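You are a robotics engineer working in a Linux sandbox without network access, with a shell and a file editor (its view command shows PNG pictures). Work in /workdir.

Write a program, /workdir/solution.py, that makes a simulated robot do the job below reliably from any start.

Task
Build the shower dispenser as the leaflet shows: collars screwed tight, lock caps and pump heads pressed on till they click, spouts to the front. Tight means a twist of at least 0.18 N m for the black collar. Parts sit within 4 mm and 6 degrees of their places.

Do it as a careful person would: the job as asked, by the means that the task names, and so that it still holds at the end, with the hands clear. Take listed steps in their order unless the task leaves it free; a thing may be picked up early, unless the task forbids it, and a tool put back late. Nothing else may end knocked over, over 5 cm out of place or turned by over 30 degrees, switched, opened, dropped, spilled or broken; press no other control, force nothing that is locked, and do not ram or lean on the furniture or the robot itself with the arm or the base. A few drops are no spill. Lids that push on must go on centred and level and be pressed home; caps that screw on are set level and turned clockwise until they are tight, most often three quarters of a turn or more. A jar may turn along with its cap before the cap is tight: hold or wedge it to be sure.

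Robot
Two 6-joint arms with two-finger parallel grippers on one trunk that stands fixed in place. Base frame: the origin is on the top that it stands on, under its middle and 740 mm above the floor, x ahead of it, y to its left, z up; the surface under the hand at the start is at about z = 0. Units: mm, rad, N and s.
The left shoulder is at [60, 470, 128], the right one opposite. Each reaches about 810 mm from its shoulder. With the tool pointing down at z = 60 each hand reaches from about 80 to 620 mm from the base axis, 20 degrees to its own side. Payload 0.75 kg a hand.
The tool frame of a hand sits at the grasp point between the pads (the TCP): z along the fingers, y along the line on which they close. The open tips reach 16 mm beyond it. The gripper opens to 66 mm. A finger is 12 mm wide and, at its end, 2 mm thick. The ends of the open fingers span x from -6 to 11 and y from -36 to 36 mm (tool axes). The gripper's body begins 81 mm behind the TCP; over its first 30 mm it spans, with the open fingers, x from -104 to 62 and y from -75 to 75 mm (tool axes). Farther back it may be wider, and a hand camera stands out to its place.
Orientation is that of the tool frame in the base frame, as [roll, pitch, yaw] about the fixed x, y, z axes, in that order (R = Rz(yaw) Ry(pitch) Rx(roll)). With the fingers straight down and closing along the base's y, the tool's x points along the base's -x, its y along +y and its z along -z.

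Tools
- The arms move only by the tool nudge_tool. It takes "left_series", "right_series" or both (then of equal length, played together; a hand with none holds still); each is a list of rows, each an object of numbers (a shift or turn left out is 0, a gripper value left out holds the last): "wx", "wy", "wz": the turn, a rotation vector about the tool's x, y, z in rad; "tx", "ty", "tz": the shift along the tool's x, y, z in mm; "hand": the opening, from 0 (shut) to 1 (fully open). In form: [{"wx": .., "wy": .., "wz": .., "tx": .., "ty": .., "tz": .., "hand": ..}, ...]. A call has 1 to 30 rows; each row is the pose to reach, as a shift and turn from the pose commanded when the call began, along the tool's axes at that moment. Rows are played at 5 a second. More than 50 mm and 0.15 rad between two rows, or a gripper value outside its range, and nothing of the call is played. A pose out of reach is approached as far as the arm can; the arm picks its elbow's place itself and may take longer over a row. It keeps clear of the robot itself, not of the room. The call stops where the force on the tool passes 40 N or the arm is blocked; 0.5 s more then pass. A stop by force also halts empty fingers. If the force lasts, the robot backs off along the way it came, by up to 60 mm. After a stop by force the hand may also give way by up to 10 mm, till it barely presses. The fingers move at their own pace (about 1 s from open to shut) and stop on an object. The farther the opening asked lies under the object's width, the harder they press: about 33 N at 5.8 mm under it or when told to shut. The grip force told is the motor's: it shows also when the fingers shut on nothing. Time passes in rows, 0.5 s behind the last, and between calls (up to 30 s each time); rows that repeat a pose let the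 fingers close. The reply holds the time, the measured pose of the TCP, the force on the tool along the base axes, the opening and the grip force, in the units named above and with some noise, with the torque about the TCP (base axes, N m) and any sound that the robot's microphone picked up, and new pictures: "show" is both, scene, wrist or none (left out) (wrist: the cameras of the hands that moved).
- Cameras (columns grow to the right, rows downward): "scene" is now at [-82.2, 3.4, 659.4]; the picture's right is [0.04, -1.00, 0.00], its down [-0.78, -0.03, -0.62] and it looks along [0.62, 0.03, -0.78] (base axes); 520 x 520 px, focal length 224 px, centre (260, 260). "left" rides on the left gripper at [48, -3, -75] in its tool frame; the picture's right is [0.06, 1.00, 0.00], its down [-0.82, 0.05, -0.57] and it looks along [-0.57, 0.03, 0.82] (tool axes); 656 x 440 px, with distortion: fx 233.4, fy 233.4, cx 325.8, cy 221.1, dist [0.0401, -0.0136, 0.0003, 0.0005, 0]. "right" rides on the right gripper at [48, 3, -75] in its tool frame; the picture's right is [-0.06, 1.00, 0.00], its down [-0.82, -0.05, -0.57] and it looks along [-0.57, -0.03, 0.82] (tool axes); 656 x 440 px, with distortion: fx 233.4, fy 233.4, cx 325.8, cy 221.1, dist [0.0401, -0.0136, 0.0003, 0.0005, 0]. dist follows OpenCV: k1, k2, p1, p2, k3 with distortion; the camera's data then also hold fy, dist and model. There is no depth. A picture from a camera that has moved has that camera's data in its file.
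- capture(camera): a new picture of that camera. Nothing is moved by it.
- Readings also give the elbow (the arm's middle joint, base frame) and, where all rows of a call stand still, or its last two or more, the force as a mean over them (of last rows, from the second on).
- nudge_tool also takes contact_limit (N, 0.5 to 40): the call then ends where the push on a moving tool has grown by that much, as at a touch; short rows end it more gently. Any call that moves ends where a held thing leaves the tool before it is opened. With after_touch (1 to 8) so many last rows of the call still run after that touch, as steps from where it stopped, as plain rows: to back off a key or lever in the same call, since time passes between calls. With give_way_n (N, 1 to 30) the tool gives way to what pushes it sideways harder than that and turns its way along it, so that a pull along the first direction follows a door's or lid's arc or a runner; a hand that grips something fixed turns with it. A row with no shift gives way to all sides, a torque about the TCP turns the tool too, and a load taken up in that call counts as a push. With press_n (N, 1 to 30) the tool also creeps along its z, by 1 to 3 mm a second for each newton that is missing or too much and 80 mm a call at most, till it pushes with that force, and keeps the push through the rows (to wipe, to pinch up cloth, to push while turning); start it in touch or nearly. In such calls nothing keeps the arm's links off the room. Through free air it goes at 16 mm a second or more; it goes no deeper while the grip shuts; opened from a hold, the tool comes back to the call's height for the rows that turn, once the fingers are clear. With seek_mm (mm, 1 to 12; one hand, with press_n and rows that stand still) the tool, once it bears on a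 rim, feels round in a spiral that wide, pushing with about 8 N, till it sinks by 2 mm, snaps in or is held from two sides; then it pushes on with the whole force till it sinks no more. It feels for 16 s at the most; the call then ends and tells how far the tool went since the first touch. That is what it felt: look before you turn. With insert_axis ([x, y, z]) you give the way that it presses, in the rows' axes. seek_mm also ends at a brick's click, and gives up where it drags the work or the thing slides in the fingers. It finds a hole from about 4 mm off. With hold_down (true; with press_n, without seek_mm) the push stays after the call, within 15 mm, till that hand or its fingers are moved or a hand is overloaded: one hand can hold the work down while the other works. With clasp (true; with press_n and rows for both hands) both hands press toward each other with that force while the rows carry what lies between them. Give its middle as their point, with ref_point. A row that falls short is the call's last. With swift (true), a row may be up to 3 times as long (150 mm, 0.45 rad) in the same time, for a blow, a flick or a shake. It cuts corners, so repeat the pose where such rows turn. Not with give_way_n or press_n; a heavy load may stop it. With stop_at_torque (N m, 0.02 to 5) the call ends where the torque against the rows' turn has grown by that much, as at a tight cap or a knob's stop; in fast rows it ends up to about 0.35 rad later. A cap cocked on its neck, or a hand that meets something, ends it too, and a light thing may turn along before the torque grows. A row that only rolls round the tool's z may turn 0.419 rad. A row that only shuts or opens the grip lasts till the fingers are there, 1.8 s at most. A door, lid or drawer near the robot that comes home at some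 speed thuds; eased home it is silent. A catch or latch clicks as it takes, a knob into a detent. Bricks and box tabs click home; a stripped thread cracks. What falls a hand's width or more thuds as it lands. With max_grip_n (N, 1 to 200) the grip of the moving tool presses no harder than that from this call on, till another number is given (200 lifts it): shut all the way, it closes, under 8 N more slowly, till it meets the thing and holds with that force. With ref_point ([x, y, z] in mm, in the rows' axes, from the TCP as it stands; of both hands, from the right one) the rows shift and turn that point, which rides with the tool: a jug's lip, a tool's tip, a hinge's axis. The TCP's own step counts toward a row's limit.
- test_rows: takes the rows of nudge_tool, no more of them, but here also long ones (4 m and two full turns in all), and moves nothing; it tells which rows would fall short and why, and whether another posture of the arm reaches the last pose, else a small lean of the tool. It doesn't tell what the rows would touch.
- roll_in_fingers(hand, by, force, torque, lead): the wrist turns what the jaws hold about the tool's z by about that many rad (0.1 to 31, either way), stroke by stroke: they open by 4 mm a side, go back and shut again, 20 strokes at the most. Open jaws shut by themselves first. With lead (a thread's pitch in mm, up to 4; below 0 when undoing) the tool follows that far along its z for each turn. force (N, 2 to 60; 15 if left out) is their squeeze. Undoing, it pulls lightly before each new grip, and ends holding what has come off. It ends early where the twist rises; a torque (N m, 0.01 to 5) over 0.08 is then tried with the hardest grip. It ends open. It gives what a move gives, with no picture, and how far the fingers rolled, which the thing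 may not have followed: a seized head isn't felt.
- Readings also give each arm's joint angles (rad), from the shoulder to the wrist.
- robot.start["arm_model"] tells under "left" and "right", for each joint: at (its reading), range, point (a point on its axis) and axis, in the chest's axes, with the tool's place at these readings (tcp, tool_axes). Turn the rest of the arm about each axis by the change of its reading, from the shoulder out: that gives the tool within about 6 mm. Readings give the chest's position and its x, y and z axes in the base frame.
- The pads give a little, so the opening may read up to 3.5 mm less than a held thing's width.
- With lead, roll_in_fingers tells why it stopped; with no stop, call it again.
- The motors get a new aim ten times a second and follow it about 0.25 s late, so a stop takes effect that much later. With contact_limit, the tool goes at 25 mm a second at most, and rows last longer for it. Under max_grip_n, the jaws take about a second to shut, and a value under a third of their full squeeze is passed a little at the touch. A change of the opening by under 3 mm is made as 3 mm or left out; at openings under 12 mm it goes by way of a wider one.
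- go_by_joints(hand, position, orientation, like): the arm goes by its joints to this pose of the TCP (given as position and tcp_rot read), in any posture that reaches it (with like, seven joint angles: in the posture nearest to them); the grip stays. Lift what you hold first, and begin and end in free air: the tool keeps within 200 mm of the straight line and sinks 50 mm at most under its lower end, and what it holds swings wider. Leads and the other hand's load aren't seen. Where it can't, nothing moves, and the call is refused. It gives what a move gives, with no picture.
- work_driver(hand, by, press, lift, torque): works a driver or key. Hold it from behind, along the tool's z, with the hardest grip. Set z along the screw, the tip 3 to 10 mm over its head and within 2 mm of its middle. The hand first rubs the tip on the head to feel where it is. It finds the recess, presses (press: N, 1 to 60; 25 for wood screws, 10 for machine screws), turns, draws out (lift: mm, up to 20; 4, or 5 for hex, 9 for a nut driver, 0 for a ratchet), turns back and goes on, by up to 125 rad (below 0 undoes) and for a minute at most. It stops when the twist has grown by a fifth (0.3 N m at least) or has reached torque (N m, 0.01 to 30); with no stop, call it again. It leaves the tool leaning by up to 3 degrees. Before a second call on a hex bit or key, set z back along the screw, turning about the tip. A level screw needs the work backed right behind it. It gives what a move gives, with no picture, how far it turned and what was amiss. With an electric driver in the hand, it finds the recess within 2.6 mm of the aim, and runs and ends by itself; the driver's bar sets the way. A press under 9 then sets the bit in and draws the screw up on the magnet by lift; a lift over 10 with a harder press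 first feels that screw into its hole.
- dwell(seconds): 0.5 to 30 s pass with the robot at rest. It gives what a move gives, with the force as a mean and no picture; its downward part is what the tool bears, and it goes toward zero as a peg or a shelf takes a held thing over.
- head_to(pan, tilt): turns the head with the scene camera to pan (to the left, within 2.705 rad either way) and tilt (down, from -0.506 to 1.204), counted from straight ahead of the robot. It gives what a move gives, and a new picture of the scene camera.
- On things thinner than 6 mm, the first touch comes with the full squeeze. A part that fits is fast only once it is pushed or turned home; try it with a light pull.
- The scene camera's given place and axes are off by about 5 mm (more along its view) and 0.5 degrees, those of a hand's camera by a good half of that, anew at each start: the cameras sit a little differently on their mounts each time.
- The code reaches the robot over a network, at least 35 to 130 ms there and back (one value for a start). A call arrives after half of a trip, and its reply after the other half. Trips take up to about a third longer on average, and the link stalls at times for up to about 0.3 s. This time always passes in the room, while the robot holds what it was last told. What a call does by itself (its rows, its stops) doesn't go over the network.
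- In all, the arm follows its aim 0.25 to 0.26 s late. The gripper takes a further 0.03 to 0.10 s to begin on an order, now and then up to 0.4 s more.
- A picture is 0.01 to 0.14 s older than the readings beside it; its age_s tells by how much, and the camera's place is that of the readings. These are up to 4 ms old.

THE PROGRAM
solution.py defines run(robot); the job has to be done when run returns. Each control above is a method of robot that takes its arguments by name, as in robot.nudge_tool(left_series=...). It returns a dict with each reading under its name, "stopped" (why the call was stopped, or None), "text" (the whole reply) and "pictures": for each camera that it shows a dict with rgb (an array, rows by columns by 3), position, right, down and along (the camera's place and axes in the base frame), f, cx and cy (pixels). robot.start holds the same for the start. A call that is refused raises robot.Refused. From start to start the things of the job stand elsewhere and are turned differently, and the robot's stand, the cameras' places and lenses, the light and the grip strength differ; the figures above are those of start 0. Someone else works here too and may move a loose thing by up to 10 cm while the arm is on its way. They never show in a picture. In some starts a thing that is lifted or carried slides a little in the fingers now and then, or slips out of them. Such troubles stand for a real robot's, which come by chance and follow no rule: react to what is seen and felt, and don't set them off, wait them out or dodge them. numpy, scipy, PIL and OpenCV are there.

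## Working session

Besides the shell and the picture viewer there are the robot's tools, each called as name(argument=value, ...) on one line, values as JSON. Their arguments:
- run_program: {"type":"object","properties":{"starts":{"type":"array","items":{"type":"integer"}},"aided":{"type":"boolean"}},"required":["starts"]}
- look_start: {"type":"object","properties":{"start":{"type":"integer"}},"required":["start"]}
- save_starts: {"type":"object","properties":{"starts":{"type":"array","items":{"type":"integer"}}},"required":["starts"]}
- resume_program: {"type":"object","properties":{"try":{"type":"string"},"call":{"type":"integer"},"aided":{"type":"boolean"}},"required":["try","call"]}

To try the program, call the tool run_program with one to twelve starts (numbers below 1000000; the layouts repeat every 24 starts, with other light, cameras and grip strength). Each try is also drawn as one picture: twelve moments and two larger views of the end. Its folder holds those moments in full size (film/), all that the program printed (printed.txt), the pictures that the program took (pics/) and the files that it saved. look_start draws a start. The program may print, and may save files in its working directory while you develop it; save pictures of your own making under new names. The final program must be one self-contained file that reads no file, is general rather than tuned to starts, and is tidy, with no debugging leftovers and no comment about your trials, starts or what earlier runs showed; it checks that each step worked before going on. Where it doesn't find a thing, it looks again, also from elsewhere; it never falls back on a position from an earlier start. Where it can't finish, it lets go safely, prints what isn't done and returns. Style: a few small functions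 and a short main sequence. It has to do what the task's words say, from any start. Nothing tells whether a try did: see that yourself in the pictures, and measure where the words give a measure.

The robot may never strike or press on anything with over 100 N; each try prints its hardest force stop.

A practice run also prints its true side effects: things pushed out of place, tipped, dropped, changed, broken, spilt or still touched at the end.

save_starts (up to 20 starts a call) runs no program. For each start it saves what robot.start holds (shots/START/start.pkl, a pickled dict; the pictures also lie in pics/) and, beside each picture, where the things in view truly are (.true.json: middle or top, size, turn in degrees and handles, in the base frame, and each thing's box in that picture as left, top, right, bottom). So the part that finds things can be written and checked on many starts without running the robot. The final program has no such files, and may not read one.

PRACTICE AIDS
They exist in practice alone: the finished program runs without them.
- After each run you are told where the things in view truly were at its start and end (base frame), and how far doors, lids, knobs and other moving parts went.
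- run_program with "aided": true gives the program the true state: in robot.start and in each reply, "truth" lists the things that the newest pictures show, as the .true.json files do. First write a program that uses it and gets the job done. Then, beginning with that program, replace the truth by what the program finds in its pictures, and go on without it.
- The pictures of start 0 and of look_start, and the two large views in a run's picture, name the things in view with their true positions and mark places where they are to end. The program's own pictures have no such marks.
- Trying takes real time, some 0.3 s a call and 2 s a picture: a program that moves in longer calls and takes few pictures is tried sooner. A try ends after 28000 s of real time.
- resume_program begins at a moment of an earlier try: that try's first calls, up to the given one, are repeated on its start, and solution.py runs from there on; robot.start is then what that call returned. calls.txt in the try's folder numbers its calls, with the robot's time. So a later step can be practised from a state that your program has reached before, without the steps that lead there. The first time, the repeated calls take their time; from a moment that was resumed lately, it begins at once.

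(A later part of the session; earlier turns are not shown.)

```bash
cd /workdir && cat src/c_arm.py src/d_parts.py
```

```text
# ---------------------------------------------------------------- arms

OPEN = 66.0
REACH = 596.0
STIFFNESS = np.array([43, 265, 227, 10, 37, 10]) * 1000.0
MOUNTS = {"left": frame((47.7, -3.1, -75.3), (-0.4902, -0.4616, 1.4601)),
          "right": frame((47.7, 3.1, -75.3), (-0.4691, -0.4982, 1.5746))}
FINGER = [(-1.1, 0, 16), (8.6, 0, 16), (8.6, 2, 16), (-1.1, 2, 16), (18.6, 24.3, -34.6), (-31, 8, -62), (-31, 30, -62),
          (0, 30, -66), (19, 5.5, -34.6)]
KNUCKLE = [(x, y, z) for y in (7, 27) for x, z in ((24.5, -44), (26, -64), (-20, -64), (17, -33))]
FINGER_LINES = [[(-2.1, 0.3, 13.3), (-21.1, 5.6, -37.9)], [(0.8, 0, 16), (6.6, 0, 16)], [(9.1, 3.1, 13.5), (16.6, 19.8, -24.5)]]


def both_fingers(points, width):
    return [(np.array(points) + (0, width / 2, 0)) * (1, side, 1) for side in (1, -1)]


def pointing(point, heading, tilt=0.0):
    """A tool pose with the fingers down, swung toward the heading by the tilt; the camera is on the near side."""
    return upright(*point, heading) @ frame(turn=(0, np.pi - tilt, 0))


class Arm:
    """One arm. Its joints are: swing, shoulder, elbow, forearm roll, wrist bend and tool roll.

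    The readings are off by joint offsets and a shift, which are learnt from pictures of the dispenser's base.
    """

    def __init__(self, robot, side):
        self.robot, self.side = robot, side
        model = robot.start["arm_model"][side]
        chest = np.eye(4)
        chest[:3] = np.c_[np.transpose(robot.start["chest axes"]), robot.start["chest position"]]
        shoulder, elbow, wrist, tcp = np.array([*(model["point"][k] for k in (1, 3, 5)), model["tcp"]])
        self.root = chest @ frame(shoulder)
        self.shoulder = self.root[:3, 3]
        self.links = norm(elbow - shoulder), norm(wrist - elbow), norm(tcp - wrist)
        self.errors, self.sightings, self.mount = np.zeros(9), [], MOUNTS[side]
        self.way, self.trim = np.zeros(6), np.zeros((2, 6))
        tool = frame(tcp, Rotation.from_matrix(np.transpose(model["tool_axes"])).as_rotvec())
        joints = self.unchain(chest @ tool)
        self.signs = np.sign((np.delete(model["axis"], 2, 0) @ chest[:3, :3].T * self.chain(joints)[1][3:].T).sum(1))
        self.zeros = joints - self.signs * np.delete(model["at"], 2)
        self.load, self.held = None, np.eye(4)
        self.read(robot.start)
        self.aim, self.lost = self.joints, True

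    def chain(self, joints):
        """The tool's pose at these joint angles, and its rate of change with each."""
        pose, axes, points = self.root, [], []
        for angle, axis, length in zip(joints, (2, 1, 1, 2, 1, 2), (0, *self.links[:2], 0, self.links[2], 0)):
            axes.append(pose[:3, axis])
            points.append(pose[:3, 3])
            pose = pose @ frame(turn=angle * np.eye(3)[axis]) @ frame((0, 0, length))
        return pose, np.c_[np.cross(axes, pose[:3, 3] - np.array(points)), axes].T

    def unchain(self, pose):
        upper, fore, hand = self.links
        pose = inv(self.root) @ pose
        x, y, z = apply(pose, (0, 0, -hand))
        elbow = np.arccos(np.clip((x * x + y * y + z * z - upper ** 2 - fore ** 2) / (2 * upper * fore), -1, 1))
        shoulder = np.arctan2(np.hypot(x, y), z) - np.arctan2(fore * np.sin(elbow), upper + fore * np.cos(elbow))
        swing = np.arctan2(y, x)
        r = inv(upright(0, 0, 0, swing) @ frame(turn=(0, shoulder + elbow, 0))) @ pose
        return np.array([swing, shoulder, elbow, np.arctan2(r[1, 2], r[0, 2]), lean_of(r), np.arctan2(r[2, 1], -r[2, 0])])

    def pose_at(self, joints, errors):
        return frame(errors[6:]) @ self.chain(joints + errors[:6])[0]

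    def joints_for(self, pose):
        return self.unchain(frame(-self.errors[6:]) @ pose) - self.errors[:6]

    @property
    def pose(self):
        return self.pose_at(self.joints, self.errors)

    def span(self, pose):
        """How far the wrist is from the shoulder at this tool pose."""
        return norm(apply(pose, (0, 0, -self.links[2])) - self.shoulder - self.errors[6:])

    def within_reach(self, pose):
        """The pose, with the tool leant outward as far as the arm needs to get there."""
        axis = np.cross(pose[:3, 3] - self.shoulder, (0, 0, 1))
        for _ in range(200):
            if self.span(pose) <= REACH:
                return pose
            pose = shifted(pose, np.r_[0, 0, 0, 0.005 * axis / norm(axis)])
        raise Trouble(f"the {self.side} arm cannot reach that far")

    def read(self, reply):
        """Takes in a reply. The joint readings are coarse, so they are refined with the pose reading."""
        joints = self.zeros + self.signs * np.delete(reply[self.side + "_joint angles"], 2)
        pose, rates = self.chain(joints)
        told = frame(reply[self.side + "_position"], Rotation.from_euler("xyz", reply[self.side + "_tcp_rot"]).as_rotvec())
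        weighted = rates.T * np.repeat([1e-4, 1.0], 3)
        self.joints = joints + np.linalg.solve(weighted @ rates + np.eye(6), weighted @ gap(pose, told))
        self.width, self.reply = reply[self.side + "_width"], reply
        if self.load:
            self.load.pose = self.pose @ self.held

    def lag(self, joints, way):
        """How far the command has to lead each joint against friction and sag, as it moves the given way."""
        lever = -self.chain(joints)[1][2] / 1000
        ahead = np.array([2.8, 9.6 - 27.7 * lever[1] + 33.3 * lever[4], 1.3, 2.9, 2.1, 3.0]) / 1000 + self.trim[0]
        behind = np.array([-2.8, 3.7 - 102 * lever[1] + 66.5 * lever[4], -13.5, -2.9, -4.4 - 19.5 * lever[4], -3.0]) / 1000 + self.trim[1]
        return (ahead * (1 + way) + behind * (1 - way)) / 2

    def rows(self, aims):
        """Rows that lead through the commanded joint angles, each within the limits of a step."""
        path, last = [], self.aim
        for aim in aims:
            step = gap(self.chain(last)[0], self.chain(aim)[0])
            count = int(max(norm(step[:3]) / 42, norm(step[3:]) / 0.13)) + 1
            path += [last + (aim - last) * (k + 1) / count for k in range(count)]
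            last = aim
        return path

    def play(self, aims, opening=None, **limits):
        """Sends commanded joint angles to the arm; tells whether it got through them all."""
        path = self.rows(aims)
        for first in range(0, len(path), 30):
            origin, part = inv(self.chain(self.aim)[0]), path[first:first + 30]
            series = [dict(zip(("tx", "ty", "tz", "wx", "wy", "wz"), twist(origin @ self.chain(aim)[0]).tolist())) for aim in part]
            for row in series if opening is not None else ():
                row["hand"] = min(1.0, opening / OPEN)
            self.read(self.robot.nudge_tool(**{self.side + "_series": series}, **limits))
            self.aim = part[-1]
            if self.reply["stopped"] or "out of reach" in self.reply["text"]:
                self.aim, self.lost = self.joints, True
                if self.load and self.width < self.load.kind.width - 6:
                    raise Trouble(f"the {self.load.kind.name} slipped out of the fingers")
                return False
        return True

    def follow(self, path, push=0.0, free=True, **options):
        """Goes through joint angles, bearing down with the push (N). In free air the lag's trim is learnt."""
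        last, aims, self.way = self.joints, [], np.zeros(6)
        for joints in path:
            self.way = np.clip(self.way + (joints - last) / 0.0015, -1, 1)
            aims.append(joints + self.lag(joints, self.way) - push * self.chain(joints)[1][2] / STIFFNESS)
            last = joints
        done = self.play(aims, **options)
        if done and free and not self.lost:
            driven = np.array([self.way == 1, self.way == -1])
            self.trim += driven * (0.4 * np.clip(last - self.joints, -0.005, 0.005) - 0.25 * self.trim)
        return done

    def path(self, start, goal, pace=35.0):
        """Joint angles along a straight way, at most pace mm apart, easing in and out while the wrist turns evenly."""
        ends = np.array([self.joints_for(start), self.joints_for(goal)])
        length = max(norm(gap(start, goal)[:3]) / pace, np.abs(ends[1] - ends[0]).max() / 0.13)
        path = []
        for time in np.linspace(0, 1, int(1.5 * length) + 4)[1:]:
            share = time * time * (3 - 2 * time)
            pose = self.pose_at((1 - share, share) @ ends, self.errors)
            point = (1 - share) * start[:3, 3] + share * goal[:3, 3]
            swings = [np.arctan2(*(p - self.shoulder)[1::-1]) for p in (pose[:3, 3], point)]
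            path.append(self.joints_for(self.within_reach(shifted(pose, np.r_[point - pose[:3, 3], 0, 0, swings[1] - swings[0]]))))
        return path

    def plumb(self, start, rise, pace=8.0):
        """Joint angles along a way straight up or down."""
        times = np.linspace(0, 1, int(1.5 * abs(rise) / pace) + 3)[1:]
        return [self.joints_for(self.within_reach(raised(start, rise * t * t * (3 - 2 * t)))) for t in times]

    def rates(self, point):
        """How a point of the tool shifts, and the tool turns, with each joint."""
        pose, rates = self.chain(self.joints + self.errors[:6])
        return np.vstack([rates[:3] + np.cross(rates[3:].T, pose[:3, :3] @ point).T, rates[3:]])

    def dip(self, depth, point):
        """Joint angles that lower a point of the tool without the elbow, whose jerks would throw it sideways."""
        step, moving = np.zeros(6), [1, 3, 4, 5]
        step[moving] = np.linalg.solve(self.rates(point)[np.ix_([0, 1, 2, 5], moving)], (0, 0, -depth, 0))
        return [self.joints + share * step for share in np.linspace(0, 1, 8)[1:]]

    def go(self, path):
        """A move through free air."""
        if not self.follow(path):
            raise Trouble(f"the {self.side} arm was stopped: {self.reply['stopped']}")

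    def settle(self, goal, point=(0, 0, 0), within=0.5, turn=0.01, tries=4):
        """Brings a point of the tool to where the goal has it; the light wrist joints take the finest steps."""
        goal = self.within_reach(goal)
        for _ in range(tries):
            miss = gap(self.pose @ frame(point), goal @ frame(point))
            if norm(miss[:2]) < within and abs(miss[2]) < 3 * within and norm(miss[3:]) < turn:
                return
            step = self.joints_for(goal) - self.joints
            if np.abs(step).max() < 0.03:
                weights = np.array([1, 1, 0.33, *[within / turn] * 3])
                used = (np.abs(step) > 0.0035) | (np.arange(6) > 2)
                step = np.linalg.lstsq(weights[:, None] * self.rates(point) * used, weights * miss, rcond=None)[0]
            self.follow([self.joints + share * step for share in (0.5, 0.85, 1)])

    def regain(self):
        """Tells the arm its command afresh, in free air, after a call that left it unknown."""
        if self.lost:
            aim = self.joints + self.lag(self.joints, self.way)
            pose = self.chain(aim)[0]
            self.read(self.robot.go_by_joints(hand=self.side, position=pose[:3, 3].tolist(), like=self.reply[self.side + "_joint angles"],
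                                              orientation=Rotation.from_matrix(pose[:3, :3]).as_euler("xyz").tolist()))
            self.aim, self.lost = aim, False

    def grip(self, opening):
        self.play([self.aim], opening)

    def view(self, picture, joints):
        tool = self.pose_at(joints, self.errors)
        fingers = [Solid(points) for piece in (FINGER, KNUCKLE) for points in both_fingers(piece, self.width)]
        return View(picture, tool @ self.mount, placed(fingers, tool))

    def look(self):
        self.play([self.aim], show="wrist")
        return self.view(self.reply["pictures"][self.side], self.joints)

    def find_mount(self, pictures):
        """Fixes the camera's place on the hand from the open fingers' edges in these pictures."""
        lines = [Solid(lines=both_fingers(line, self.width)) for line in FINGER_LINES]
        drawn = MOUNTS[self.side]
        fits = [Fit(View(picture, drawn), lines, drawn, (4, 4, 4, 0.003, 0.003, 0.003)) for picture in pictures]
        step = np.median([fit.step for fit in fits if fit.match > 0.6] or [np.zeros(6)], axis=0)
        self.mount = drawn @ inv(frame(step[:3], step[3:]))

    def learn(self, joints, view, fit, pivot):
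        """Refines the joint offsets with a view, taken at these joints, in which the base was fitted about the pivot."""
        noise = fit.covariance + np.diag(np.array([0.6, 0.6, 0.6, 0.003, 0.003, 0.003]) ** 2)
        self.sightings.append((joints, inv(pivot) @ fit.move @ pivot, inv(pivot) @ view.pose, pivot, inv(np.linalg.cholesky(noise))))
        self.calibrate()

    def calibrate(self):
        spread = np.array([0.04, 0.03, 0.03, 0.03, 0.04, 0.04, 12, 12, 5])

        def misses(errors):
            seen = [weights @ twist(inv(pivot) @ self.pose_at(joints, errors) @ self.mount @ inv(camera) @ move)
                    for joints, move, camera, pivot, weights in self.sightings]
            return np.r_[np.ravel(seen), errors / spread]

        self.errors = least_squares(misses, self.errors, loss="soft_l1", x_scale=spread).x


# ---------------------------------------------------------------- the things and their shapes

@dataclass(eq=False)
class Kind:
    """A shape, with its origin in the middle of the face that it stands on, and how it is found and handled."""
    name: str
    solids: list                    # the first is its main body
    tone: tuple                     # against the table, as logarithms: brightness, red over green, blue over green
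    period: float = 0.0             # the least turn after which it looks the same; 0 if it is round
    shade: float = 0.35             # how much its brightness counts
    bare: float = 1.0               # how much of the table around it is bare
    rest: float = 0.0               # how high its origin lies where it is laid out
    stand: tuple = ()               # the solids that it lies on there
    tries: tuple = ((0, 0, 0),)     # x, y and yaw, from a rough pose, at which its outline is tried
    tips: tuple = (0, 0, 4)         # where the fingers take it: between them, and at the height of their tips
    width: float = 0.0              # across the grip
    room: float = 6.0               # between it and each open finger
    headings: tuple = tuple(range(0, 360, 15))      # of its grips, in degrees
    tilts: tuple = (-12, 0, 12, 24, 35)
    stages: tuple = ()              # x and z, from its place, at which it is lined up on the way in
    snap: bool = False              # whether it has to be pressed home with force

    @property
    def opening(self):
        return self.width + 2 * self.room

    @property
    def lift(self):
        return self.stages[0][1]

    @property
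    def top(self):
        return max(solid.points[:, 2].max() for solid in self.solids)


@dataclass(eq=False)
class Thing:
    kind: Kind
    pose: np.ndarray
    source: np.ndarray = None       # where it was last picked up
    sure: bool = False              # whether a hand's camera has seen it there

    @property
    def solids(self):
        return placed(self.kind.solids, self.pose)


POCKETS = {"green": 80.0, "orange": 0.0, "purple": -80.0}
TONES = {"green": (-0.42, -0.58, -0.34), "orange": (-0.55, 0.52, -0.86), "purple": (-0.92, 0.3, 0.63)}
POSTS = (128.0, -128.0)
HANGERS = (56.0, 0.0, -56.0)
TURNS = [(0, 0, k * np.pi / 8) for k in range(16)]

POCKET = [block((-30.1, 30.1), (-30.1, 30.1), (5.5, 33.3)), block((-41.6, -38.6), (-29.8, 29.8), (5.5, 14.7)),
          *(block((-41.6, -30), (side * 26.8, side * 29.8), (5.5, 23.1)) for side in (1, -1)),
          *(block((-41.6, -38.8), (side * 22.7, side * 27.3), (14.2, 23.1)) for side in (1, -1))]
POST = [lathe((7.9, 5.5), (7.9, 87.7)), lathe((4, 87), (4, 104), (2, 106))]

BASE = Kind("base", [Solid([(x, side * y, z) for side in (1, -1) for xs, y, z in
                            (((-53.7, 45), 150, -2.4), ((-53.7, 45), 150, 5.6), ((-53, 44.3), 149.3, 6.8)) for x in xs]),
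                     *(solid for y in POCKETS.values() for solid in placed(POCKET, upright(0, y))),
                     *(solid for y in POSTS for solid in placed(POST, upright(0, y)))], (-1.5, -0.08, 0.15), 2 * np.pi)
LEAFLET = Kind("leaflet", [block((0, 1), (-215, 215), (0, 305)).moved(frame(turn=(0, 0.53, 0)))], (0.05, -0.03, 0.13), 2 * np.pi,
               shade=0.15, bare=0.3, tries=[(x, y, 0) for x in (-40, 0, 40) for y in (-50, 0, 50)])
RACK = Kind("pump rack", [block((-21.7, 21.7), (-84.5, 84.5), (0, 100.5))], (-0.36, 0.19, -0.35), np.pi)
BOTTLES = {colour: Kind(colour + " bottle",
                        [Solid(rounded_square(25.1, 5.6, 0) + rounded_square(25.1, 5.6, 77.7) + rounded_square(21.4, 3.6, 81.4)),
                         lathe((12, 81), (12, 105), (11, 106), bore=8.4)],
                        tone, np.pi / 2, bare=0.3, tries=TURNS[:4], tips=(0, 0, 86), width=24, room=8, stages=((0, 32),))
           for colour, tone in TONES.items()}
PLATES = {colour: Kind(colour + " name plate", [block((-3.5, 3.5), (-26, 26), (0, 36))], tone, 2 * np.pi, bare=0.1, rest=4,
                       stand=[block((-14, 14), (-34, 34), (-4, 10))], tips=(-2.5, 0, 26), width=52, room=2.2, headings=(0,),
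                       tilts=(26, 33), stages=((-1.5, 32), (0.2, 21))) for colour, tone in TONES.items()}
BAR = Kind("lock bar", [block((-21, 21), (-142.3, 142.3), (0, 8), [*((y, 13.5) for y in POCKETS.values()), *((y, 4.4) for y in POSTS)])],
           (-0.27, -0.01, 0.06), np.pi, shade=0.2, rest=12, stand=[block((-30, 30), (y - 7, y + 7), (-12, 0)) for y in (35, -35)],
           tries=[(0, y, 0) for y in (-70, -35, 0, 35, 70)], tips=(0, 0, 0.5), width=42, room=4, headings=(90, 270), stages=((0, 30),))
CAP = Kind("lock cap", [lathe((8.9, 0), (8.9, 16.1), (6, 18))], (-1.0, 0.8, -0.16), tips=(0, 0, 3), width=18, stages=((0, 14),), snap=True)
PUMP = Kind("pump", [lathe((6.8, 1), (6.8, 23.6)), lathe((12, 0), (12, 1.3)), lathe((3.6, 23), (3.6, 31.8), (2.6, 32.8)),
                     lathe((3, -35.5), (7.4, -28.7), (7.4, 0.5)), lathe((3, -92), (3, -35))], (0.0, -0.03, 0.13), rest=100.2,
            tips=(0, 0, 4), width=13.6, tilts=(0, 12, 24, 35, 43, 50), stages=((0, 100), (0, 38)))
COLLAR = Kind("collar", [lathe((16.2, 0), (16.8, 15.8), (16.1, 18), bore=8)], (-1.35, 0, 0.07), tips=(0, 0, 2.5), width=32, room=5,
              stages=((0, 44), (0, 18), (0, 11)))
HEAD = Kind("pump head", [lathe((9.3, 0), (9.3, 19)), lathe((10.3, 9.8), (10.3, 19.8), (7.5, 20.7), (1, 21)),
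                          lathe((3.3, 10), (3.3, 32.5)).moved(frame((0, 0, 15), (0, -np.pi / 2, 0)))], (-0.45, 0.02, 0), 2 * np.pi,
            tries=TURNS, tips=(0, 0, 5), width=20.6, headings=(0, 18, -18, 180, 162, -162), stages=((0, 13),), snap=True)
```

```bash
cd /workdir && cat src/e_find.py src/f_plan.py src/g_bench.py
```

```text
# ---------------------------------------------------------------- finding things in a view

TABLE = ((0, 620), (-640, 640))


def colour_scores(view, kind, pose, shifts):
    """How clearly a patch of the kind's colour and size shows on the table at the pose, for each of the shifts."""
    low, high = kind.solids[0].points.min(0), kind.solids[0].points.max(0)
    spokes = np.vstack([np.diag(high - low) * side for side in (0.46, -0.46)])
    ends = view.project(shifts[:, None] + apply(pose, (low + high) / 2 + spokes))
    middle = ends.mean(1, keepdims=True)
    ellipse = np.linalg.cholesky((ends - middle).transpose(0, 2, 1) @ (ends - middle) / 2 + 0.5 * np.eye(2))
    pattern = np.array(circle(0.45, 0)[:-1:4] + circle(0.85, 0)[:-1:2] + circle(1.8, 0)[:-1])[:, :2]
    tones = view.pick(view.tones, middle + pattern @ ellipse.transpose(0, 2, 1)) - view.table
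    bare = (norm(tones[:, 21:, 1:], axis=2) < 0.075) & (tones[:, 21:, 0] > -0.6)
    tones[..., 0] -= (tones[:, 21:, 0] * bare).sum(1, keepdims=True) / (bare.sum(1, keepdims=True) + 1e-3)
    like = likeness(tones, kind)
    return (like[:, :21].mean(1) - like[:, 21:].mean(1)) * np.minimum(1, bare.mean(1) / kind.bare) * view.inside(middle[:, 0])


def proposals(view, kind, area, known, count):
    """The poses within the area that look most like the kind by colour, and are not behind known solids."""
    body = kind.solids[0].points
    short, long = np.sort(np.ptp(body, axis=0)[:2])
    shifts = grid(area, np.clip(short / 5, 3.5, 15))
    yaws = np.radians(range(-30, 31, 10)) if long > 1.5 * short else [0.0]
    scores = np.array([colour_scores(view, kind, upright(0, 0, kind.rest, yaw), shifts) for yaw in yaws])
    best, found = scores.max(0), []
    while len(found) < count and best.max() > 0.04:
        i = best.argmax()
        pose = upright(*shifts[i, :2], kind.rest, yaws[scores[:, i].argmax()])
        if not any(solid.hides(view.pose[:3, 3], apply(pose, [body.mean(0)]))[0] for solid in [*known, *view.hiders]):
            found.append(pose)
        best[norm(shifts - shifts[i], axis=1) < np.clip(short, 20, 50)] = 0
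    return found


def fit_standing(view, kind, pose, known, close):
    """The best fit of a thing that stands about at the pose, however it is turned, and its pose then."""
    slack = np.clip(np.ptp(kind.solids[0].points, axis=0).max() / 12, 5 if close else 3, 20)
    paint, stand = (view.paint(kind), kind.stand) if close else (None, ())

    def fitted(start, share):
        spread = (slack * share, slack * share, 1.2 if close else 0.7, 0.003, 0.003, 0.11 * share * bool(kind.period) + 1e-4)
        fit = Fit(view, placed(kind.solids, start), start, spread, known + placed(stand, start), paint)
        return fit, fit.move @ start

    _, pose = max((fitted(pose @ upright(x, y, 0, yaw), 1) for x, y, yaw in kind.tries), key=lambda pair: pair[0].match)
    return fitted(pose, 0.4)


def spot(view, kind, known, guess=None):
    """The likeliest pose of such a thing, near the guess if there is one, and how well its outline matches there."""
    close, found = guess is not None, [(0.0, 0.0, None)]
    area = guess[:2, 3:] + (-125, 125) if close else TABLE
    for pose in proposals(view, kind, area, known, 3 if close else 6) + [guess] * close:
        fit, pose = fit_standing(view, kind, pose, known, close)
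        match, colour = fit.match * fit.count / (fit.count + 12), colour_scores(view, kind, pose, np.zeros((1, 3)))[0]
        if colour > 0.05 or norm(kind.tone[1:]) < 0.3:
            far = norm(gap(guess, pose)[:2]) / 120 if close else 0
            score = np.sqrt(max(colour, 0) + 0.1) * (0.15 + match ** 2) * (0.2 + max(fit.fill - fit.spill, 0))
            found.append((score / (1 + far ** 2), match, pose))
    return max(found, key=lambda entry: entry[0])[1:]


# ---------------------------------------------------------------- choosing grips

HOVER = 45.0
ROBOT = [lathe((50, 0), (50, 12)), lathe((25, 0), (25, 500)).moved(frame(turn=(0, -0.25, 0))),
         *(lathe(*profile, y=y).moved(frame((60, 0, 0))) for y in (470, -470)
           for profile in (((100, 0), (100, 20)), ((55, 0), (55, 150))))]
HAND_BOXES = [((-33, 33), (-75, 75), (-81,)), ((-33, 33), (-75, 75), (-120,)), ((44, 68), (-22, 22), (-74, -100)),
              ((-115, -40), (-30, 30), (-95, -147))]
HAND = np.array([(x, y, z) for xs, ys, zs in HAND_BOXES for z in zs
                 for x in np.linspace(*xs, 1 + int(np.ptp(xs) / 10)) for y in np.linspace(*ys, 1 + int(np.ptp(ys) / 10))])


def dots(solids):
    """Points along the edges of solids, a few mm apart."""
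    ends = [solid.points[edge] for solid in solids for edge in solid.edges]
    return np.unique(np.vstack([np.linspace(a, b, 2 + int(norm(b - a) / 6)) for a, b in ends]).round(), axis=0)


FINGER_DOTS = dots([Solid(FINGER), Solid(KNUCKLE)])


def clearances(arm, tool, opening, obstacles, load=np.zeros((0, 3))):
    """How far the hand, the forearm and the points of a load stay from the table and from each obstacle."""
    swing, shoulder = arm.joints_for(tool)[:2]
    elbow = apply(arm.root @ frame(turn=(0, 0, swing)) @ frame(turn=(0, shoulder, 0)), (0, 0, arm.links[0]))
    limb = np.linspace(apply(tool, (0, 0, -arm.links[2])), elbow, 10)
    fine = apply(tool, np.vstack([*both_fingers(FINGER_DOTS, opening), load]))
    points = np.vstack([fine, apply(tool, HAND), limb])
    padding = np.repeat([0, 4, 45], [len(fine), len(HAND), len(limb)])
    return np.array([(points[:, 2] - padding).min(), *((solid.distance(points) - padding).min() for solid in obstacles)])


def strain(arm, tool):
    """How awkward the arm's posture is at a tool pose; infinite where it cannot be taken."""
    _, _, elbow, forearm, bend, roll = arm.joints_for(tool)
    if arm.span(tool) > REACH or elbow > 2.8 or not 0.2 < bend < 2.05 or abs(forearm) > 1.3 or abs(roll) > 2.3:
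        return np.inf
    return 0.3 * roll ** 2 + 0.5 * forearm ** 2 + (max(arm.span(tool) - 565, 0) / 25) ** 2 + (max(0.45 - bend, 0) / 0.2) ** 2


def crowding(arm, tool, opening, obstacles):
    """How cramped the hand is at a tool pose; infinite where it would touch something."""
    gaps = clearances(arm, tool, opening, obstacles)
    return np.inf if gaps.min() < 0.3 else np.sum((np.maximum(12 - gaps[1:], 0) / 6) ** 2)


def grip_on(kind, heading, tilt):
    """The tool's pose in a part's own frame, for a heading and a tilt in degrees."""
    tool = pointing(kind.tips, np.radians(heading), np.radians(tilt)) @ frame((-2.5 if tilt else 0, 0, -9))
    return raised(tool, kind.tips[2] - apply(tool, FINGER)[:, 2].min())


@dataclass
class Plan:
    cost: float
    arm: Arm
    grip: np.ndarray        # the tool in the part's frame
    spin: np.ndarray        # the turn of the part at its goal that leaves it looking the same


def best_plan(arms, kind, start, goal, obstacles, tilts=None):
    """The easiest way for one arm to take a part from the start to the goal, or None."""
    known = {}

    def cached(rate, arm, tool, *more):
        key = rate, arm.side, (tool.round(2) + 0).tobytes()
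        if key not in known:
            known[key] = rate(arm, tool, *more)
        return known[key]

    def posture(arm, tool):
        return strain(arm, tool) + strain(arm, raised(tool, kind.lift))

    spins = [upright(0, 0, 0, yaw) for yaw in np.arange(0, 6.28, kind.period or np.pi / 12)]
    plans = []
    for arm, tilt, heading in itertools.product(arms, tilts or kind.tilts, kind.headings):
        grip = grip_on(kind, heading, tilt)
        cost = cached(posture, arm, start @ grip) + (tilt / 20) ** 2
        plans += [Plan(cost + cached(posture, arm, goal @ spin @ grip), arm, grip, spin) for spin in spins if cost < np.inf]
    best = Plan(np.inf, None, None, None)
    for plan in sorted(plans, key=lambda plan: plan.cost):
        if plan.cost >= best.cost:
            break
        plan.cost += sum(cached(crowding, plan.arm, pose @ plan.grip, kind.opening, obstacles) for pose in (start, goal @ plan.spin))
        best = min(best, plan, key=lambda plan: plan.cost)
    return best if best.arm else None


# ---------------------------------------------------------------- the bench: what is where, and getting about

LAID_OUT = [*BOTTLES.values(), RACK, LEAFLET, BAR, *PLATES.values(), *[CAP] * 2, *[COLLAR] * 3, *[HEAD] * 3]
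PANS = (0.0, 0.4, -0.4)
BASE_VIEWS = ((0, 25, 150, 200), (40, 15, 110, 190), (-35, 40, 200, 190), (0, 5, 60, 185), (70, 20, 120, 185), (0, 45, 260, 230),
              (20, 35, 170, 210), (-20, 20, 110, 200))


class Bench:
    """The robot's two arms and all that it knows of the things before it."""

    def __init__(self, robot):
        self.robot, self.arms = robot, [Arm(robot, side) for side in ("left", "right")]
        self.built, self.fixed, self.loose = [], [], []
        self.stands, self.mistaken, self.surveys = {}, [], 0

    def solids(self, without=None, sure=False):
        things = [thing for thing in self.built + self.fixed + [thing for thing in self.loose if thing.sure or not sure] if thing is not without]
        return ROBOT + [solid for thing in things for solid in thing.solids] + sum(self.stands.values(), [])

    def travel(self, arm, goal):
        """Goes up, across and down to the goal, no higher than it takes for the hand and its load to clear everything."""
        goal, obstacles = arm.within_reach(goal), self.solids(arm.load)
        points = dots(placed(arm.load.kind.solids, arm.held)) if arm.load else np.zeros((0, 3))
        for height in max(arm.pose[2, 3], goal[2, 3]) + np.arange(0, 220, 15):
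            start, end = (arm.within_reach(raised(pose, height - pose[2, 3])) for pose in (arm.pose, goal))
            across = arm.path(start, end)
            if all(clearances(arm, arm.pose_at(joints, arm.errors), arm.width, obstacles, points).min() > 14 for joints in across):
                up = arm.path(arm.pose, start, 20) if height > arm.pose[2, 3] + 1 else []
                down = arm.path(end, goal, 15) if height > goal[2, 3] + 1 else []
                return arm.go(up + across + down)
        raise Trouble(f"no clear way for the {arm.side} arm")

    def park(self, but=None):
        """Takes the arms to the sides of the table, out of each other's way and out of the head's view."""
        for arm in self.arms:
            side = np.sign(arm.shoulder[1])
            rest = pointing(arm.shoulder + (260, 40 * side, 130), 0.15 * side)
            if arm is not but and norm(gap(arm.pose, rest)[:3]) > 40:
                arm.regain()
                self.travel(arm, rest)

    def register(self, view):
        """The move that carries the built-up dispenser to where a hand's view shows it."""
        solids = [solid for thing in self.built for solid in thing.solids]
        hiders = [solid for thing in self.loose for solid in thing.solids]
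        for scale in (1, 3):
            fit = Fit(view, solids, view.pose, scale * np.array([2, 2, 2, 0.008, 0.008, 0.008]), hiders)
            if fit.match > 0.5:
                return fit.move
        raise Trouble("the dispenser is not seen where it should be")

    def survey(self):
        """Looks over the table with the head, each time from another side, and notes where everything stands."""
        self.park()
        view = View(self.robot.head_to(pan=PANS[self.surveys % len(PANS)], tilt=1.0)["pictures"]["scene"])
        self.surveys += 1
        if not self.built:
            match, pose = spot(view, BASE, ROBOT)
            if match < 0.4:
                raise Trouble("the dispenser's base is not found")
            self.built.append(Thing(BASE, upright(*pose[:2, 3], 0, yaw_of(pose))))
        base = self.built[0]
        fit = Fit(view, base.solids, base.pose, (5, 5, 8, 0.003, 0.003, 0.015), [s for t in self.built[1:] for s in t.solids])
        view.pose = inv(fit.move) @ view.pose
        self.loose = [thing for thing in self.loose if thing.kind is PUMP]
        for kind in LAID_OUT:
            if sum(thing.kind is kind for thing in self.built + self.fixed + self.loose) < LAID_OUT.count(kind):
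                match, pose = spot(view, kind, self.solids() + self.mistaken)
                if pose is not None:
                    self.note(Thing(kind, pose))

    def note(self, thing):
        (self.fixed if thing.kind in (RACK, LEAFLET) else self.loose).append(thing)
        if thing.kind is RACK:
            self.loose += [Thing(PUMP, thing.pose @ upright(0, y, PUMP.rest)) for y in HANGERS]

    def calibrate(self, arm):
        """Learns the camera's place on the hand and the arm's offsets, from views of the base."""
        base, seen = self.built[0], []
        bearing = np.arctan2(*(base.pose[:3, 3] - arm.shoulder)[1::-1])
        self.park(but=arm)
        for swing, tilt, back, height in BASE_VIEWS:
            heading = bearing - np.sign(bearing) * np.radians(swing)
            point = apply(upright(*base.pose[:2, 3], 0, heading), (-back, 0, height))
            tool = arm.within_reach(pointing(point, heading, np.radians(tilt)))
            if len(seen) < 6 and strain(arm, tool) < np.inf and clearances(arm, tool, OPEN, self.solids()).min() > 25:
                self.travel(arm, tool)
                seen.append((arm.look().picture, arm.joints))
        arm.find_mount([picture for picture, _ in seen])
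        hiders = [solid for thing in self.loose for solid in thing.solids]
        for picture, joints in seen + seen:
            if not any(joints is sighting[0] for sighting in arm.sightings):
                view = arm.view(picture, joints)
                pivot = frame(arm.pose_at(joints, arm.errors)[:3, 3])
                fit = Fit(view, base.solids, pivot, np.repeat((5, 0.02) if arm.sightings else (8, 0.05), 3), hiders)
                if fit.match > 0.6:
                    arm.learn(joints, view, fit, pivot)
        if len(arm.sightings) < 3:
            raise Trouble(f"the {arm.side} hand's camera does not find the base")

    def locate(self, view, part):
        """Updates a loose part and its neighbours from a hand's view."""
        match, pose = spot(view, part.kind, self.solids(part), part.pose)
        if match < 0.4:
            self.mistaken += placed([lathe((20, 0), (20, 20))], part.pose)
            self.loose.remove(part)
            raise Trouble(f"the {part.kind.name} is not where it was seen")
        part.pose, part.sure = pose, True
        for other in self.loose + self.fixed:
            if other is not part and norm(gap(other.pose, pose)[:2]) < 130:
                match, better = spot(view, other.kind, self.solids(other), other.pose)
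                if match > 0.55:
                    other.pose, other.sure = better, True

    def free_spots(self):
        """Bare places on the table that both arms reach, the roomiest first."""
        spots = grid(((110, 300), (-140, 141)), 20) + (0, 0, 5)
        room = np.min([solid.distance(spots) for solid in self.solids()], axis=0)
        ranks = np.argsort(norm(spots - (200, 0, 0), axis=1) / 10 - np.minimum(room, 70))
        return [spots[i, :2] for i in ranks[:12] if room[i] > 38]
```

```bash
cd /workdir && cat src/h_job.py src/z_hooks.py; cat lg; cat build.py
```

```text
# ---------------------------------------------------------------- handling parts

ATTEMPTS = 7
NUDGES = ((0, 0), (0, 0), (0, 1), (0, -1), (1, 0), (-1, 0))
PITCH = 3.0
TIGHT = 300.0       # N mm at the roll joint, whose friction takes up to 80 of them


def take(bench, part, goal):
    """Looks at a part till its pose is sure, grips it in a way that suits the goal, and lifts it."""
    kind = part.kind
    for _ in range(5):
        plan = (best_plan(bench.arms, kind, part.pose, goal, bench.solids(part))
                or best_plan(bench.arms, kind, part.pose, goal, bench.solids(part, sure=True)))
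        if plan is None:
            return None
        arm, before = plan.arm, part.pose
        bench.park(but=arm)
        bench.travel(arm, raised(part.pose @ plan.grip, HOVER))
        bench.locate(arm.look(), part)
        change, tool = gap(before, part.pose), part.pose @ plan.grip
        if norm(change[:3]) < 8 and norm(change[3:]) < 0.15 and crowding(arm, tool, kind.opening, bench.solids(part, sure=True)) < np.inf:
            break
    else:
        raise Trouble(f"the {kind.name} does not keep still")
    reach_for(arm, kind, tool)
    arm.grip(0)
    if not kind.width - 4.5 < arm.width < kind.width + 2:
        raise Trouble(f"the fingers did not close on the {kind.name}")
    if kind.stand and part.pose[2, 3] > kind.rest / 2:
        bench.stands[kind] = placed(kind.stand, part.pose)
    part.source = part.pose
    arm.load, arm.held = part, inv(arm.pose) @ part.pose
    arm.held[1, 3] -= apply(arm.held, kind.tips)[1]
    arm.go(arm.plumb(arm.pose, kind.lift))
    return plan


def reach_for(arm, kind, tool):
    """From above a part, lowers the opened fingers around it."""
    above = raised(tool, kind.top - kind.tips[2] + 3)
    arm.grip(kind.opening)
    arm.go(arm.path(arm.pose, above, 10))
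    arm.settle(above, (0, 0, 10), within=0.7, turn=0.02)
    arm.go(arm.plumb(above, tool[2, 3] - above[2, 3], 5))
    arm.settle(tool, (0, 0, 10), within=0.5, turn=0.02, tries=2)


def let_go(arm, kind):
    """Eases off, opens the fingers and rises clear."""
    arm.load = None
    arm.follow([arm.joints] * 2, free=False)
    arm.grip(kind.opening)
    arm.go(arm.plumb(arm.pose, HOVER))
    arm.regain()
    arm.grip(OPEN)


def in_hand(arm, view, hiders):
    """Updates the pose of the held part, which may have slid between the pads, from the hand's view."""
    part, across, axis = arm.load, arm.pose[:3, 1], arm.load.pose[:3, 2]
    pivot = frame(apply(arm.pose, (2, 0, 9)), Rotation.from_matrix(np.c_[np.cross(across, axis), across, axis]).as_rotvec())
    spin = 0.04 if part.kind.period and len(part.kind.headings) > 2 else 0.003
    for scale in (1, 2.5):
        fit = Fit(view, part.solids, pivot, np.array([1.2 * scale, 0.25, 1.2 * scale, 0.003, 0.025 * scale, spin * scale]), hiders)
        if fit.match > 0.5:
            part.pose = fit.move @ part.pose
            arm.held = inv(arm.pose) @ part.pose
            return


def line_up(bench, arm, host, offset, height):
    """Brings the held part to a height right over its place, going by the hand's view; gives the tool's pose at that place."""
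    part = arm.load
    for _ in range(3):
        view = arm.look()
        in_hand(arm, view, [solid for thing in bench.built for solid in thing.solids])
        goal = bench.register(view) @ host.pose @ offset if host else offset
        miss = gap(part.pose, raised(goal, height))
        arm.settle(raised(goal, height) @ inv(arm.held), arm.held[:3, 3], within=0.4, turn=0.008)
        if norm(miss[:2]) < 2.5 and norm(miss[3:]) < 0.04:
            break
    return goal @ inv(arm.held)


def lower(arm, tool, floor):
    """Sinks in short steps toward a height over the tool pose, and gives the height at which the tool stands then."""
    arm.follow(arm.dip(7, arm.held[:3, 3]), free=False)
    height = arm.pose[2, 3] - tool[2, 3]
    while height > floor + 1.5:
        aim = max(height - 6, floor)
        done = arm.follow([arm.joints_for(raised(tool, h)) for h in np.linspace(height, aim, 5)[1:]], 2 * (aim < 3), free=False)
        before, height = height, arm.pose[2, 3] - tool[2, 3]
        if not done or before - height < 1:
            break
    return height


def press(arm, tool):
    """Bears down harder and harder till the part clicks; gives the height left over the tool pose."""
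    for push in (6, 12, 18, 24, 30, 35):
        here = raised(tool, arm.pose[2, 3] - tool[2, 3] - 1)
        if not arm.follow([arm.joints_for(here)] * 3, push, free=False) or "click" in arm.reply["text"]:
            break
    return arm.pose[2, 3] - tool[2, 3]


def put(bench, arm, host, offset):
    """Sets the held part into its place at an offset from the host, or with no host onto the table, and lets go.

    Where it catches on a rim, it is lifted and tried again a little to the side.
    """
    part, kind = arm.load, arm.load.kind
    stages = kind.stages if host else ((0, kind.lift if offset[2, 3] > 3 else 8),)
    goal = host.pose @ offset if host else offset
    bench.travel(arm, raised(goal, stages[0][1]) @ inv(arm.held))
    for (x, height), (_, floor) in zip(stages, [*stages[1:], (0, -2)]):
        for dx, dy in NUDGES:
            tool = line_up(bench, arm, host, offset @ upright(x + dx, dy), height)
            left = lower(arm, tool, floor)
            if host and kind.snap:
                left = press(arm, tool)
            if left < max(floor, 0) + 3.5:
                break
            arm.follow(arm.plumb(arm.pose, height - left), free=False)
            arm.regain()
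        else:
            arm.go(arm.plumb(arm.pose, stages[0][1] - height))
            raise Trouble(f"the {kind.name} does not go into its place")
    let_go(arm, kind)
    part.pose = goal


def inspect(bench, arm, part):
    """Updates the pose of a part on the dispenser from a look by the hand."""
    view = arm.look()
    move = bench.register(view)
    view.pose, view.hiders = inv(move) @ view.pose, placed(view.hiders, inv(move))
    fit = Fit(view, part.solids, part.pose, (1, 1, 1.5, 0.01, 0.01, 0.04 if part.kind.period else 1e-4), bench.solids(part))
    part.pose = fit.move @ part.pose
    return move


def turn_down(arm, tool):
    """Turns the collar between the fingers clockwise, stroke by stroke, till it resists; gives the angle that it took."""
    turned = 0.0

    def roll_to(angle):
        joints = arm.joints_for(raised(tool, -0.7 - min(turned, 4 * np.pi) * PITCH / (2 * np.pi)))
        rolls = np.linspace(arm.joints[5], angle, 2 + int(abs(angle - arm.joints[5]) / 0.11))[1:]
        if not arm.follow([np.r_[joints[:5], roll] for roll in rolls], free=False):
            raise Trouble(f"the {arm.side} hand was stopped while turning a collar")
        return STIFFNESS[5] * (arm.aim[5] - arm.joints[5])

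    for _ in range(6):
        arm.grip(COLLAR.opening)
        roll_to(-2.3)
        arm.grip(0)
        torque = 0.0
        while arm.joints[5] < 2.3 and arm.width > COLLAR.width - 2.5:
            before = arm.joints[5]
            torque = roll_to(before + (0.22 if torque < 0.6 * TIGHT else 0.1))
            turned += arm.joints[5] - before
            if torque > TIGHT:
                return turned
    raise Trouble("a collar does not get tight")


def screw(bench, collar):
    """Screws a collar that sits on its neck tight."""
    plan = best_plan(bench.arms, replace(COLLAR, tilts=(0,), stages=((0, 18),)), collar.pose, collar.pose, bench.solids(collar))
    if plan is None:
        raise Trouble("no hand can turn a collar")
    arm = plan.arm
    bench.park(but=arm)
    bench.travel(arm, raised(collar.pose @ plan.grip, HOVER + 15))
    tool = inspect(bench, arm, collar) @ upright(*collar.pose[:3, 3], yaw_of(collar.pose)) @ plan.grip
    reach_for(arm, COLLAR, tool)
    turn_down(arm, tool)
    let_go(arm, COLLAR)
    collar.pose = raised(collar.pose, -2 * PITCH)
    inspect(bench, arm, collar)


def recover(bench, part):
    """After a mishap, sets down what a hand still holds, and brings the hands clear."""
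    for arm in bench.arms:
        if arm.load and arm.width > part.kind.width - 6:
            put(bench, arm, None, part.source)
        elif arm.load:
            arm.load = None
            fell_back = norm(gap(part.source, part.pose)[:2]) < 10
            part.pose = part.source if fell_back else upright(*part.pose[:2, 3], 0, yaw_of(part.pose))
        if arm.width < OPEN - 3:
            let_go(arm, part.kind)
        arm.regain()


def move_part(bench, part, host, offset):
    """Takes a part to its place, or else to a spot on the table from which the next grip can; tells which it was."""
    plan = take(bench, part, host.pose @ offset)
    if plan:
        put(bench, plan.arm, host, offset @ plan.spin)
        inspect(bench, plan.arm, part)
        return True
    for x, y in bench.free_spots():
        plan = take(bench, part, upright(x, y))
        if plan:
            put(bench, plan.arm, None, upright(x, y) @ plan.spin)
            return False
    raise Trouble(f"no hand can get at the {part.kind.name}")


def install(bench, kind, host, offset):
    """Puts a part of the kind in its place at an offset from the host, trying anew after a mishap."""
    goal, trouble = host.pose @ offset, f"the {kind.name} is not found"
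    for _ in range(ATTEMPTS):
        parts = [thing for thing in bench.loose if thing.kind is kind]
        if not parts:
            bench.survey()
            continue
        part = min(parts, key=lambda thing: norm(gap(thing.pose, goal)[:2]))
        try:
            if move_part(bench, part, host, offset):
                bench.loose.remove(part)
                bench.built.append(part)
                return part
        except Trouble as mishap:
            trouble = mishap
            recover(bench, part)
    raise Trouble(trouble)


def build(bench):
    bench.survey()
    for arm in reversed(bench.arms):
        bench.calibrate(arm)
    base = bench.built[0]
    bottles = [install(bench, BOTTLES[colour], base, upright(0, y, 6)) for colour, y in reversed(POCKETS.items())]
    for colour, y in POCKETS.items():
        install(bench, PLATES[colour], base, upright(-34.4, y, 6))
    install(bench, BAR, base, upright(0, 0, 87.7))
    for y in POSTS:
        install(bench, CAP, base, upright(0, y, 95.7))
    pumps = [install(bench, PUMP, bottle, upright(0, 0, 106)) for bottle in reversed(bottles)]
    for pump in pumps:
        screw(bench, install(bench, COLLAR, pump, upright(0, 0, -6)))
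    for pump in pumps:
        install(bench, HEAD, pump, upright(0, 0, 24, yaw_of(base.pose) - yaw_of(pump.pose)))


def run(robot):
    bench = Bench(robot)
    build(bench)
    bench.park()


# ================= DEV HOOKS
import pickle, traceback, time as _time, sys as _sys
np.set_printoptions(precision=2, suppress=True, linewidth=220)
DEV = dict(calls=[], fits=[], moves=[], notes=[])
_LOGF = open("dev.txt", "w")
def dlog(*a):
    t = DEV["calls"][-1][2].get("time",0) if DEV["calls"] else 0
    print("[%d %.0f]" % (len(DEV["calls"]), t), *a, file=_LOGF, flush=True)
class Proxy:
    def __init__(s, r): s.r = r; s.start = r.start; s.Refused = r.Refused; DEV["start"] = s.strip(r.start, 0)
    def strip(s, rep, n):
        for c, p in rep.get("pictures", {}).items(): p["file"] = "%03d_%s" % (n, c)
        out = dict(rep); out["pictures"] = {c: {k: v for k, v in p.items() if k != "rgb"} for c, p in rep.get("pictures", {}).items()}
        return out
    def __getattr__(s, name):
        def call(**kw):
            rep = getattr(s.r, name)(**kw)
            DEV["calls"].append((name, kw, s.strip(rep, len(DEV["calls"]) + 1)))
            if rep.get("stopped"): dlog("STOP", name, rep["stopped"][:150])
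            if name == "roll_in_fingers": dlog("ROLL", [l for l in rep["text"].splitlines() if not l.startswith(("left_", "right_", "chest", "head", "time"))][:8])
            extra = [l for l in rep["text"].splitlines() if not l.startswith(("left_", "right_", "chest", "head", "time", "stopped", "picture", "truth")) and "joints allow" not in l]
            if extra and name != "head_to" and not kw.get("show"): dlog("TEXT", str(extra)[:200])
            for k in rep:
                if k not in s.start and k not in ("stopped", "text", "truth", "pictures") and "stopped in" not in k and "joints allow" not in k and "mean force" not in k: dlog("KEY", k, str(rep[k])[:150])
            return rep
        return call
_vi = View.__init__
def _vinit(self, picture, *a, **k):
    _vi(self, picture, *a, **k); self.file = picture.get("file")
View.__init__ = _vinit
_SEEN = {}
def _raw(solids): return [_SEEN.setdefault(s.points.tobytes(), (s.points.astype(np.float32), s.planes.astype(np.float32), s.edges, s.normals.astype(np.float32))) for s in solids]
_fi = Fit.__init__
def _finit(self, view, solids, pivot, spread, hiders=(), *a, **k):
    _fi(self, view, solids, pivot, spread, hiders, *a, **k)
    f = _sys._getframe(1); who = f.f_code.co_name + "<" + f.f_back.f_code.co_name
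    if who.startswith(("fit_standing", "<listcomp>", "find_mount")) and not (who.startswith("fit_standing<spot") and "scene" not in view.file and "fit" in f.f_locals): return
    DEV["fits"].append(dict(who=who, file=view.file, pose=view.pose, solids=_raw(solids), hiders=_raw([*hiders, *view.hiders]), pivot=pivot, spread=spread, move=self.move, match=self.match, step=self.step))
    if not who.startswith(("fit_standing", "calibrate")): dlog("   fit", len(DEV["fits"]) - 1, who, view.file, self.step * [1, 1, 1, 57.3, 57.3, 57.3], "m %.2f n %d" % (self.match, self.count))
Fit.__init__ = _finit
_af = Arm.follow
def _follow(self, path, push=0.0, free=True, **o):
    q0, trim = self.joints, self.trim.copy(); done = _af(self, path, push, free, **o)
    DEV["moves"].append(dict(n=len(DEV["calls"]), side=self.side, who=_sys._getframe(1).f_code.co_name, q0=q0, want=path[-1], q=self.joints, aim=self.aim, way=self.way, trim=trim, push=push, free=free, done=done, lost=self.lost, rows=len(path), errors=self.errors))
    return done
Arm.follow = _follow
def _trace(owner, name, fmt):
    f = owner[name] if isinstance(owner, dict) else getattr(owner, name)
    def g(*a, **k):
        try: r = f(*a, **k)
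        except Trouble as e: dlog(name.upper(), "TROUBLE", e); raise
        try: dlog(name.upper(), fmt(r, *a, **k))
        except Exception as e: dlog(name.upper(), "fmt", e)
        return r
    owner.__setitem__(name, g) if isinstance(owner, dict) else setattr(owner, name, g)
def _p(T): return "(%.1f %.1f %.1f | %.1f %.1f %.1f)" % (*T[:3, 3], *(57.3 * twist(upright(0, 0, 0, -yaw_of(T)) @ T)[3:5]), 57.3 * yaw_of(T))
def _g(a, b): return "(%.1f %.1f %.1f | %.1f %.1f %.1f)" % tuple(gap(a, b) * [1, 1, 1, 57.3, 57.3, 57.3])
_G = globals()
_trace(_G, "take", lambda r, b, p, g: "%s %s" % (p.kind.name, r and "%s tilt %.0f cost %.1f w %.1f" % (r.arm.side, 57.3 * (np.pi - lean_of(r.grip)), r.cost, r.arm.width)))
_trace(_G, "lower", lambda r, a, t, f: "%.1f floor %s off %s F %s" % (r, f, _g(t, a.pose), a.reply[a.side + "_force"]))
_trace(_G, "press", lambda r, a, t: "%.1f off %s %s" % (r, _g(t, a.pose), [(m["push"], round(a.pose_at(m["q"], a.errors)[2, 3] - t[2, 3], 1), DEV["calls"][m["n"] - 1][2][a.side + "_force"][2]) for m in DEV["moves"][-7:] if m["who"] == "press"]))
_trace(_G, "inspect", lambda r, b, a, p: "%s %s" % (p.kind.name, _p(inv(b.built[0].pose) @ p.pose)))
_trace(_G, "line_up", lambda r, b, a, h, o, z: "miss %s" % _g(raised(r, z), a.pose))
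_trace(Bench, "locate", lambda r, b, v, p: "%s %s %s" % (p.kind.name, _p(p.pose), [(i, round(f["match"], 2)) for i, f in enumerate(DEV["fits"]) if f["file"] == v.file][:4]))
_trace(_G, "recover", lambda r, *a: "")
_trace(_G, "move_part", lambda r, *a: r)
_trace(Bench, "survey", lambda r, b: " ".join("%s %.0f %.0f;" % (t.kind.name, *t.pose[:2, 3]) for t in b.built[:1] + b.fixed + b.loose))
_trace(Bench, "calibrate", lambda r, b, a: "%s %d %s" % (a.side, len(a.sightings), a.errors * ([1000] * 6 + [1] * 3)))
_trace(_G, "turn_down", lambda r, a, t: "%.2f w %.1f %s" % (r, a.width, [round(1000 * (m["aim"][5] - m["q"][5])) for m in DEV["moves"][-9:]]))
ATTEMPTS = 3
_inst = install
def install(bench, kind, host, offset):
    try: return _inst(bench, kind, host, offset)
    except Trouble as e:
        dlog("GIVEUP", e); print("GIVEUP", e)
        if kind in PLATES.values() or kind in (CAP, HEAD): return None
        raise
_run = run
def run(robot):
    try: _run(Proxy(robot))
    except BaseException: dlog(traceback.format_exc()); print(traceback.format_exc()[-300:])
    finally: pickle.dump(DEV, open("dev.pkl", "wb"))
#!/bin/bash
# lg RUN PATTERN [from] [to] [maxlines] [width]
grep -v -E "KEY|TEXT \['stops" runs/$1/dev.txt | grep -E "$2" | sed -e 's/np.float64//g' -e "s/, 'stops so far.*//" | awk -v a=${3:-0} -v b=${4:-99999} '{n=substr($1,2)+0; if(n>=a&&n<=b)print}' | cut -c1-${6:-170} | head -${5:-40}
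# build.py [extra.py|-] [nohooks]
import sys,glob
s=''.join(open(f).read() for f in sorted(glob.glob('/workdir/src/[a-y]_*.py')))
if len(sys.argv)>1 and sys.argv[1]!='-': s+='\n\n'+open(sys.argv[1]).read()
if len(sys.argv)<3: s+=open('/workdir/src/z_hooks.py').read()
compile(s,'solution.py','exec'); open('/workdir/solution.py','w').write(s); print(len(s.splitlines()),'lines')
```

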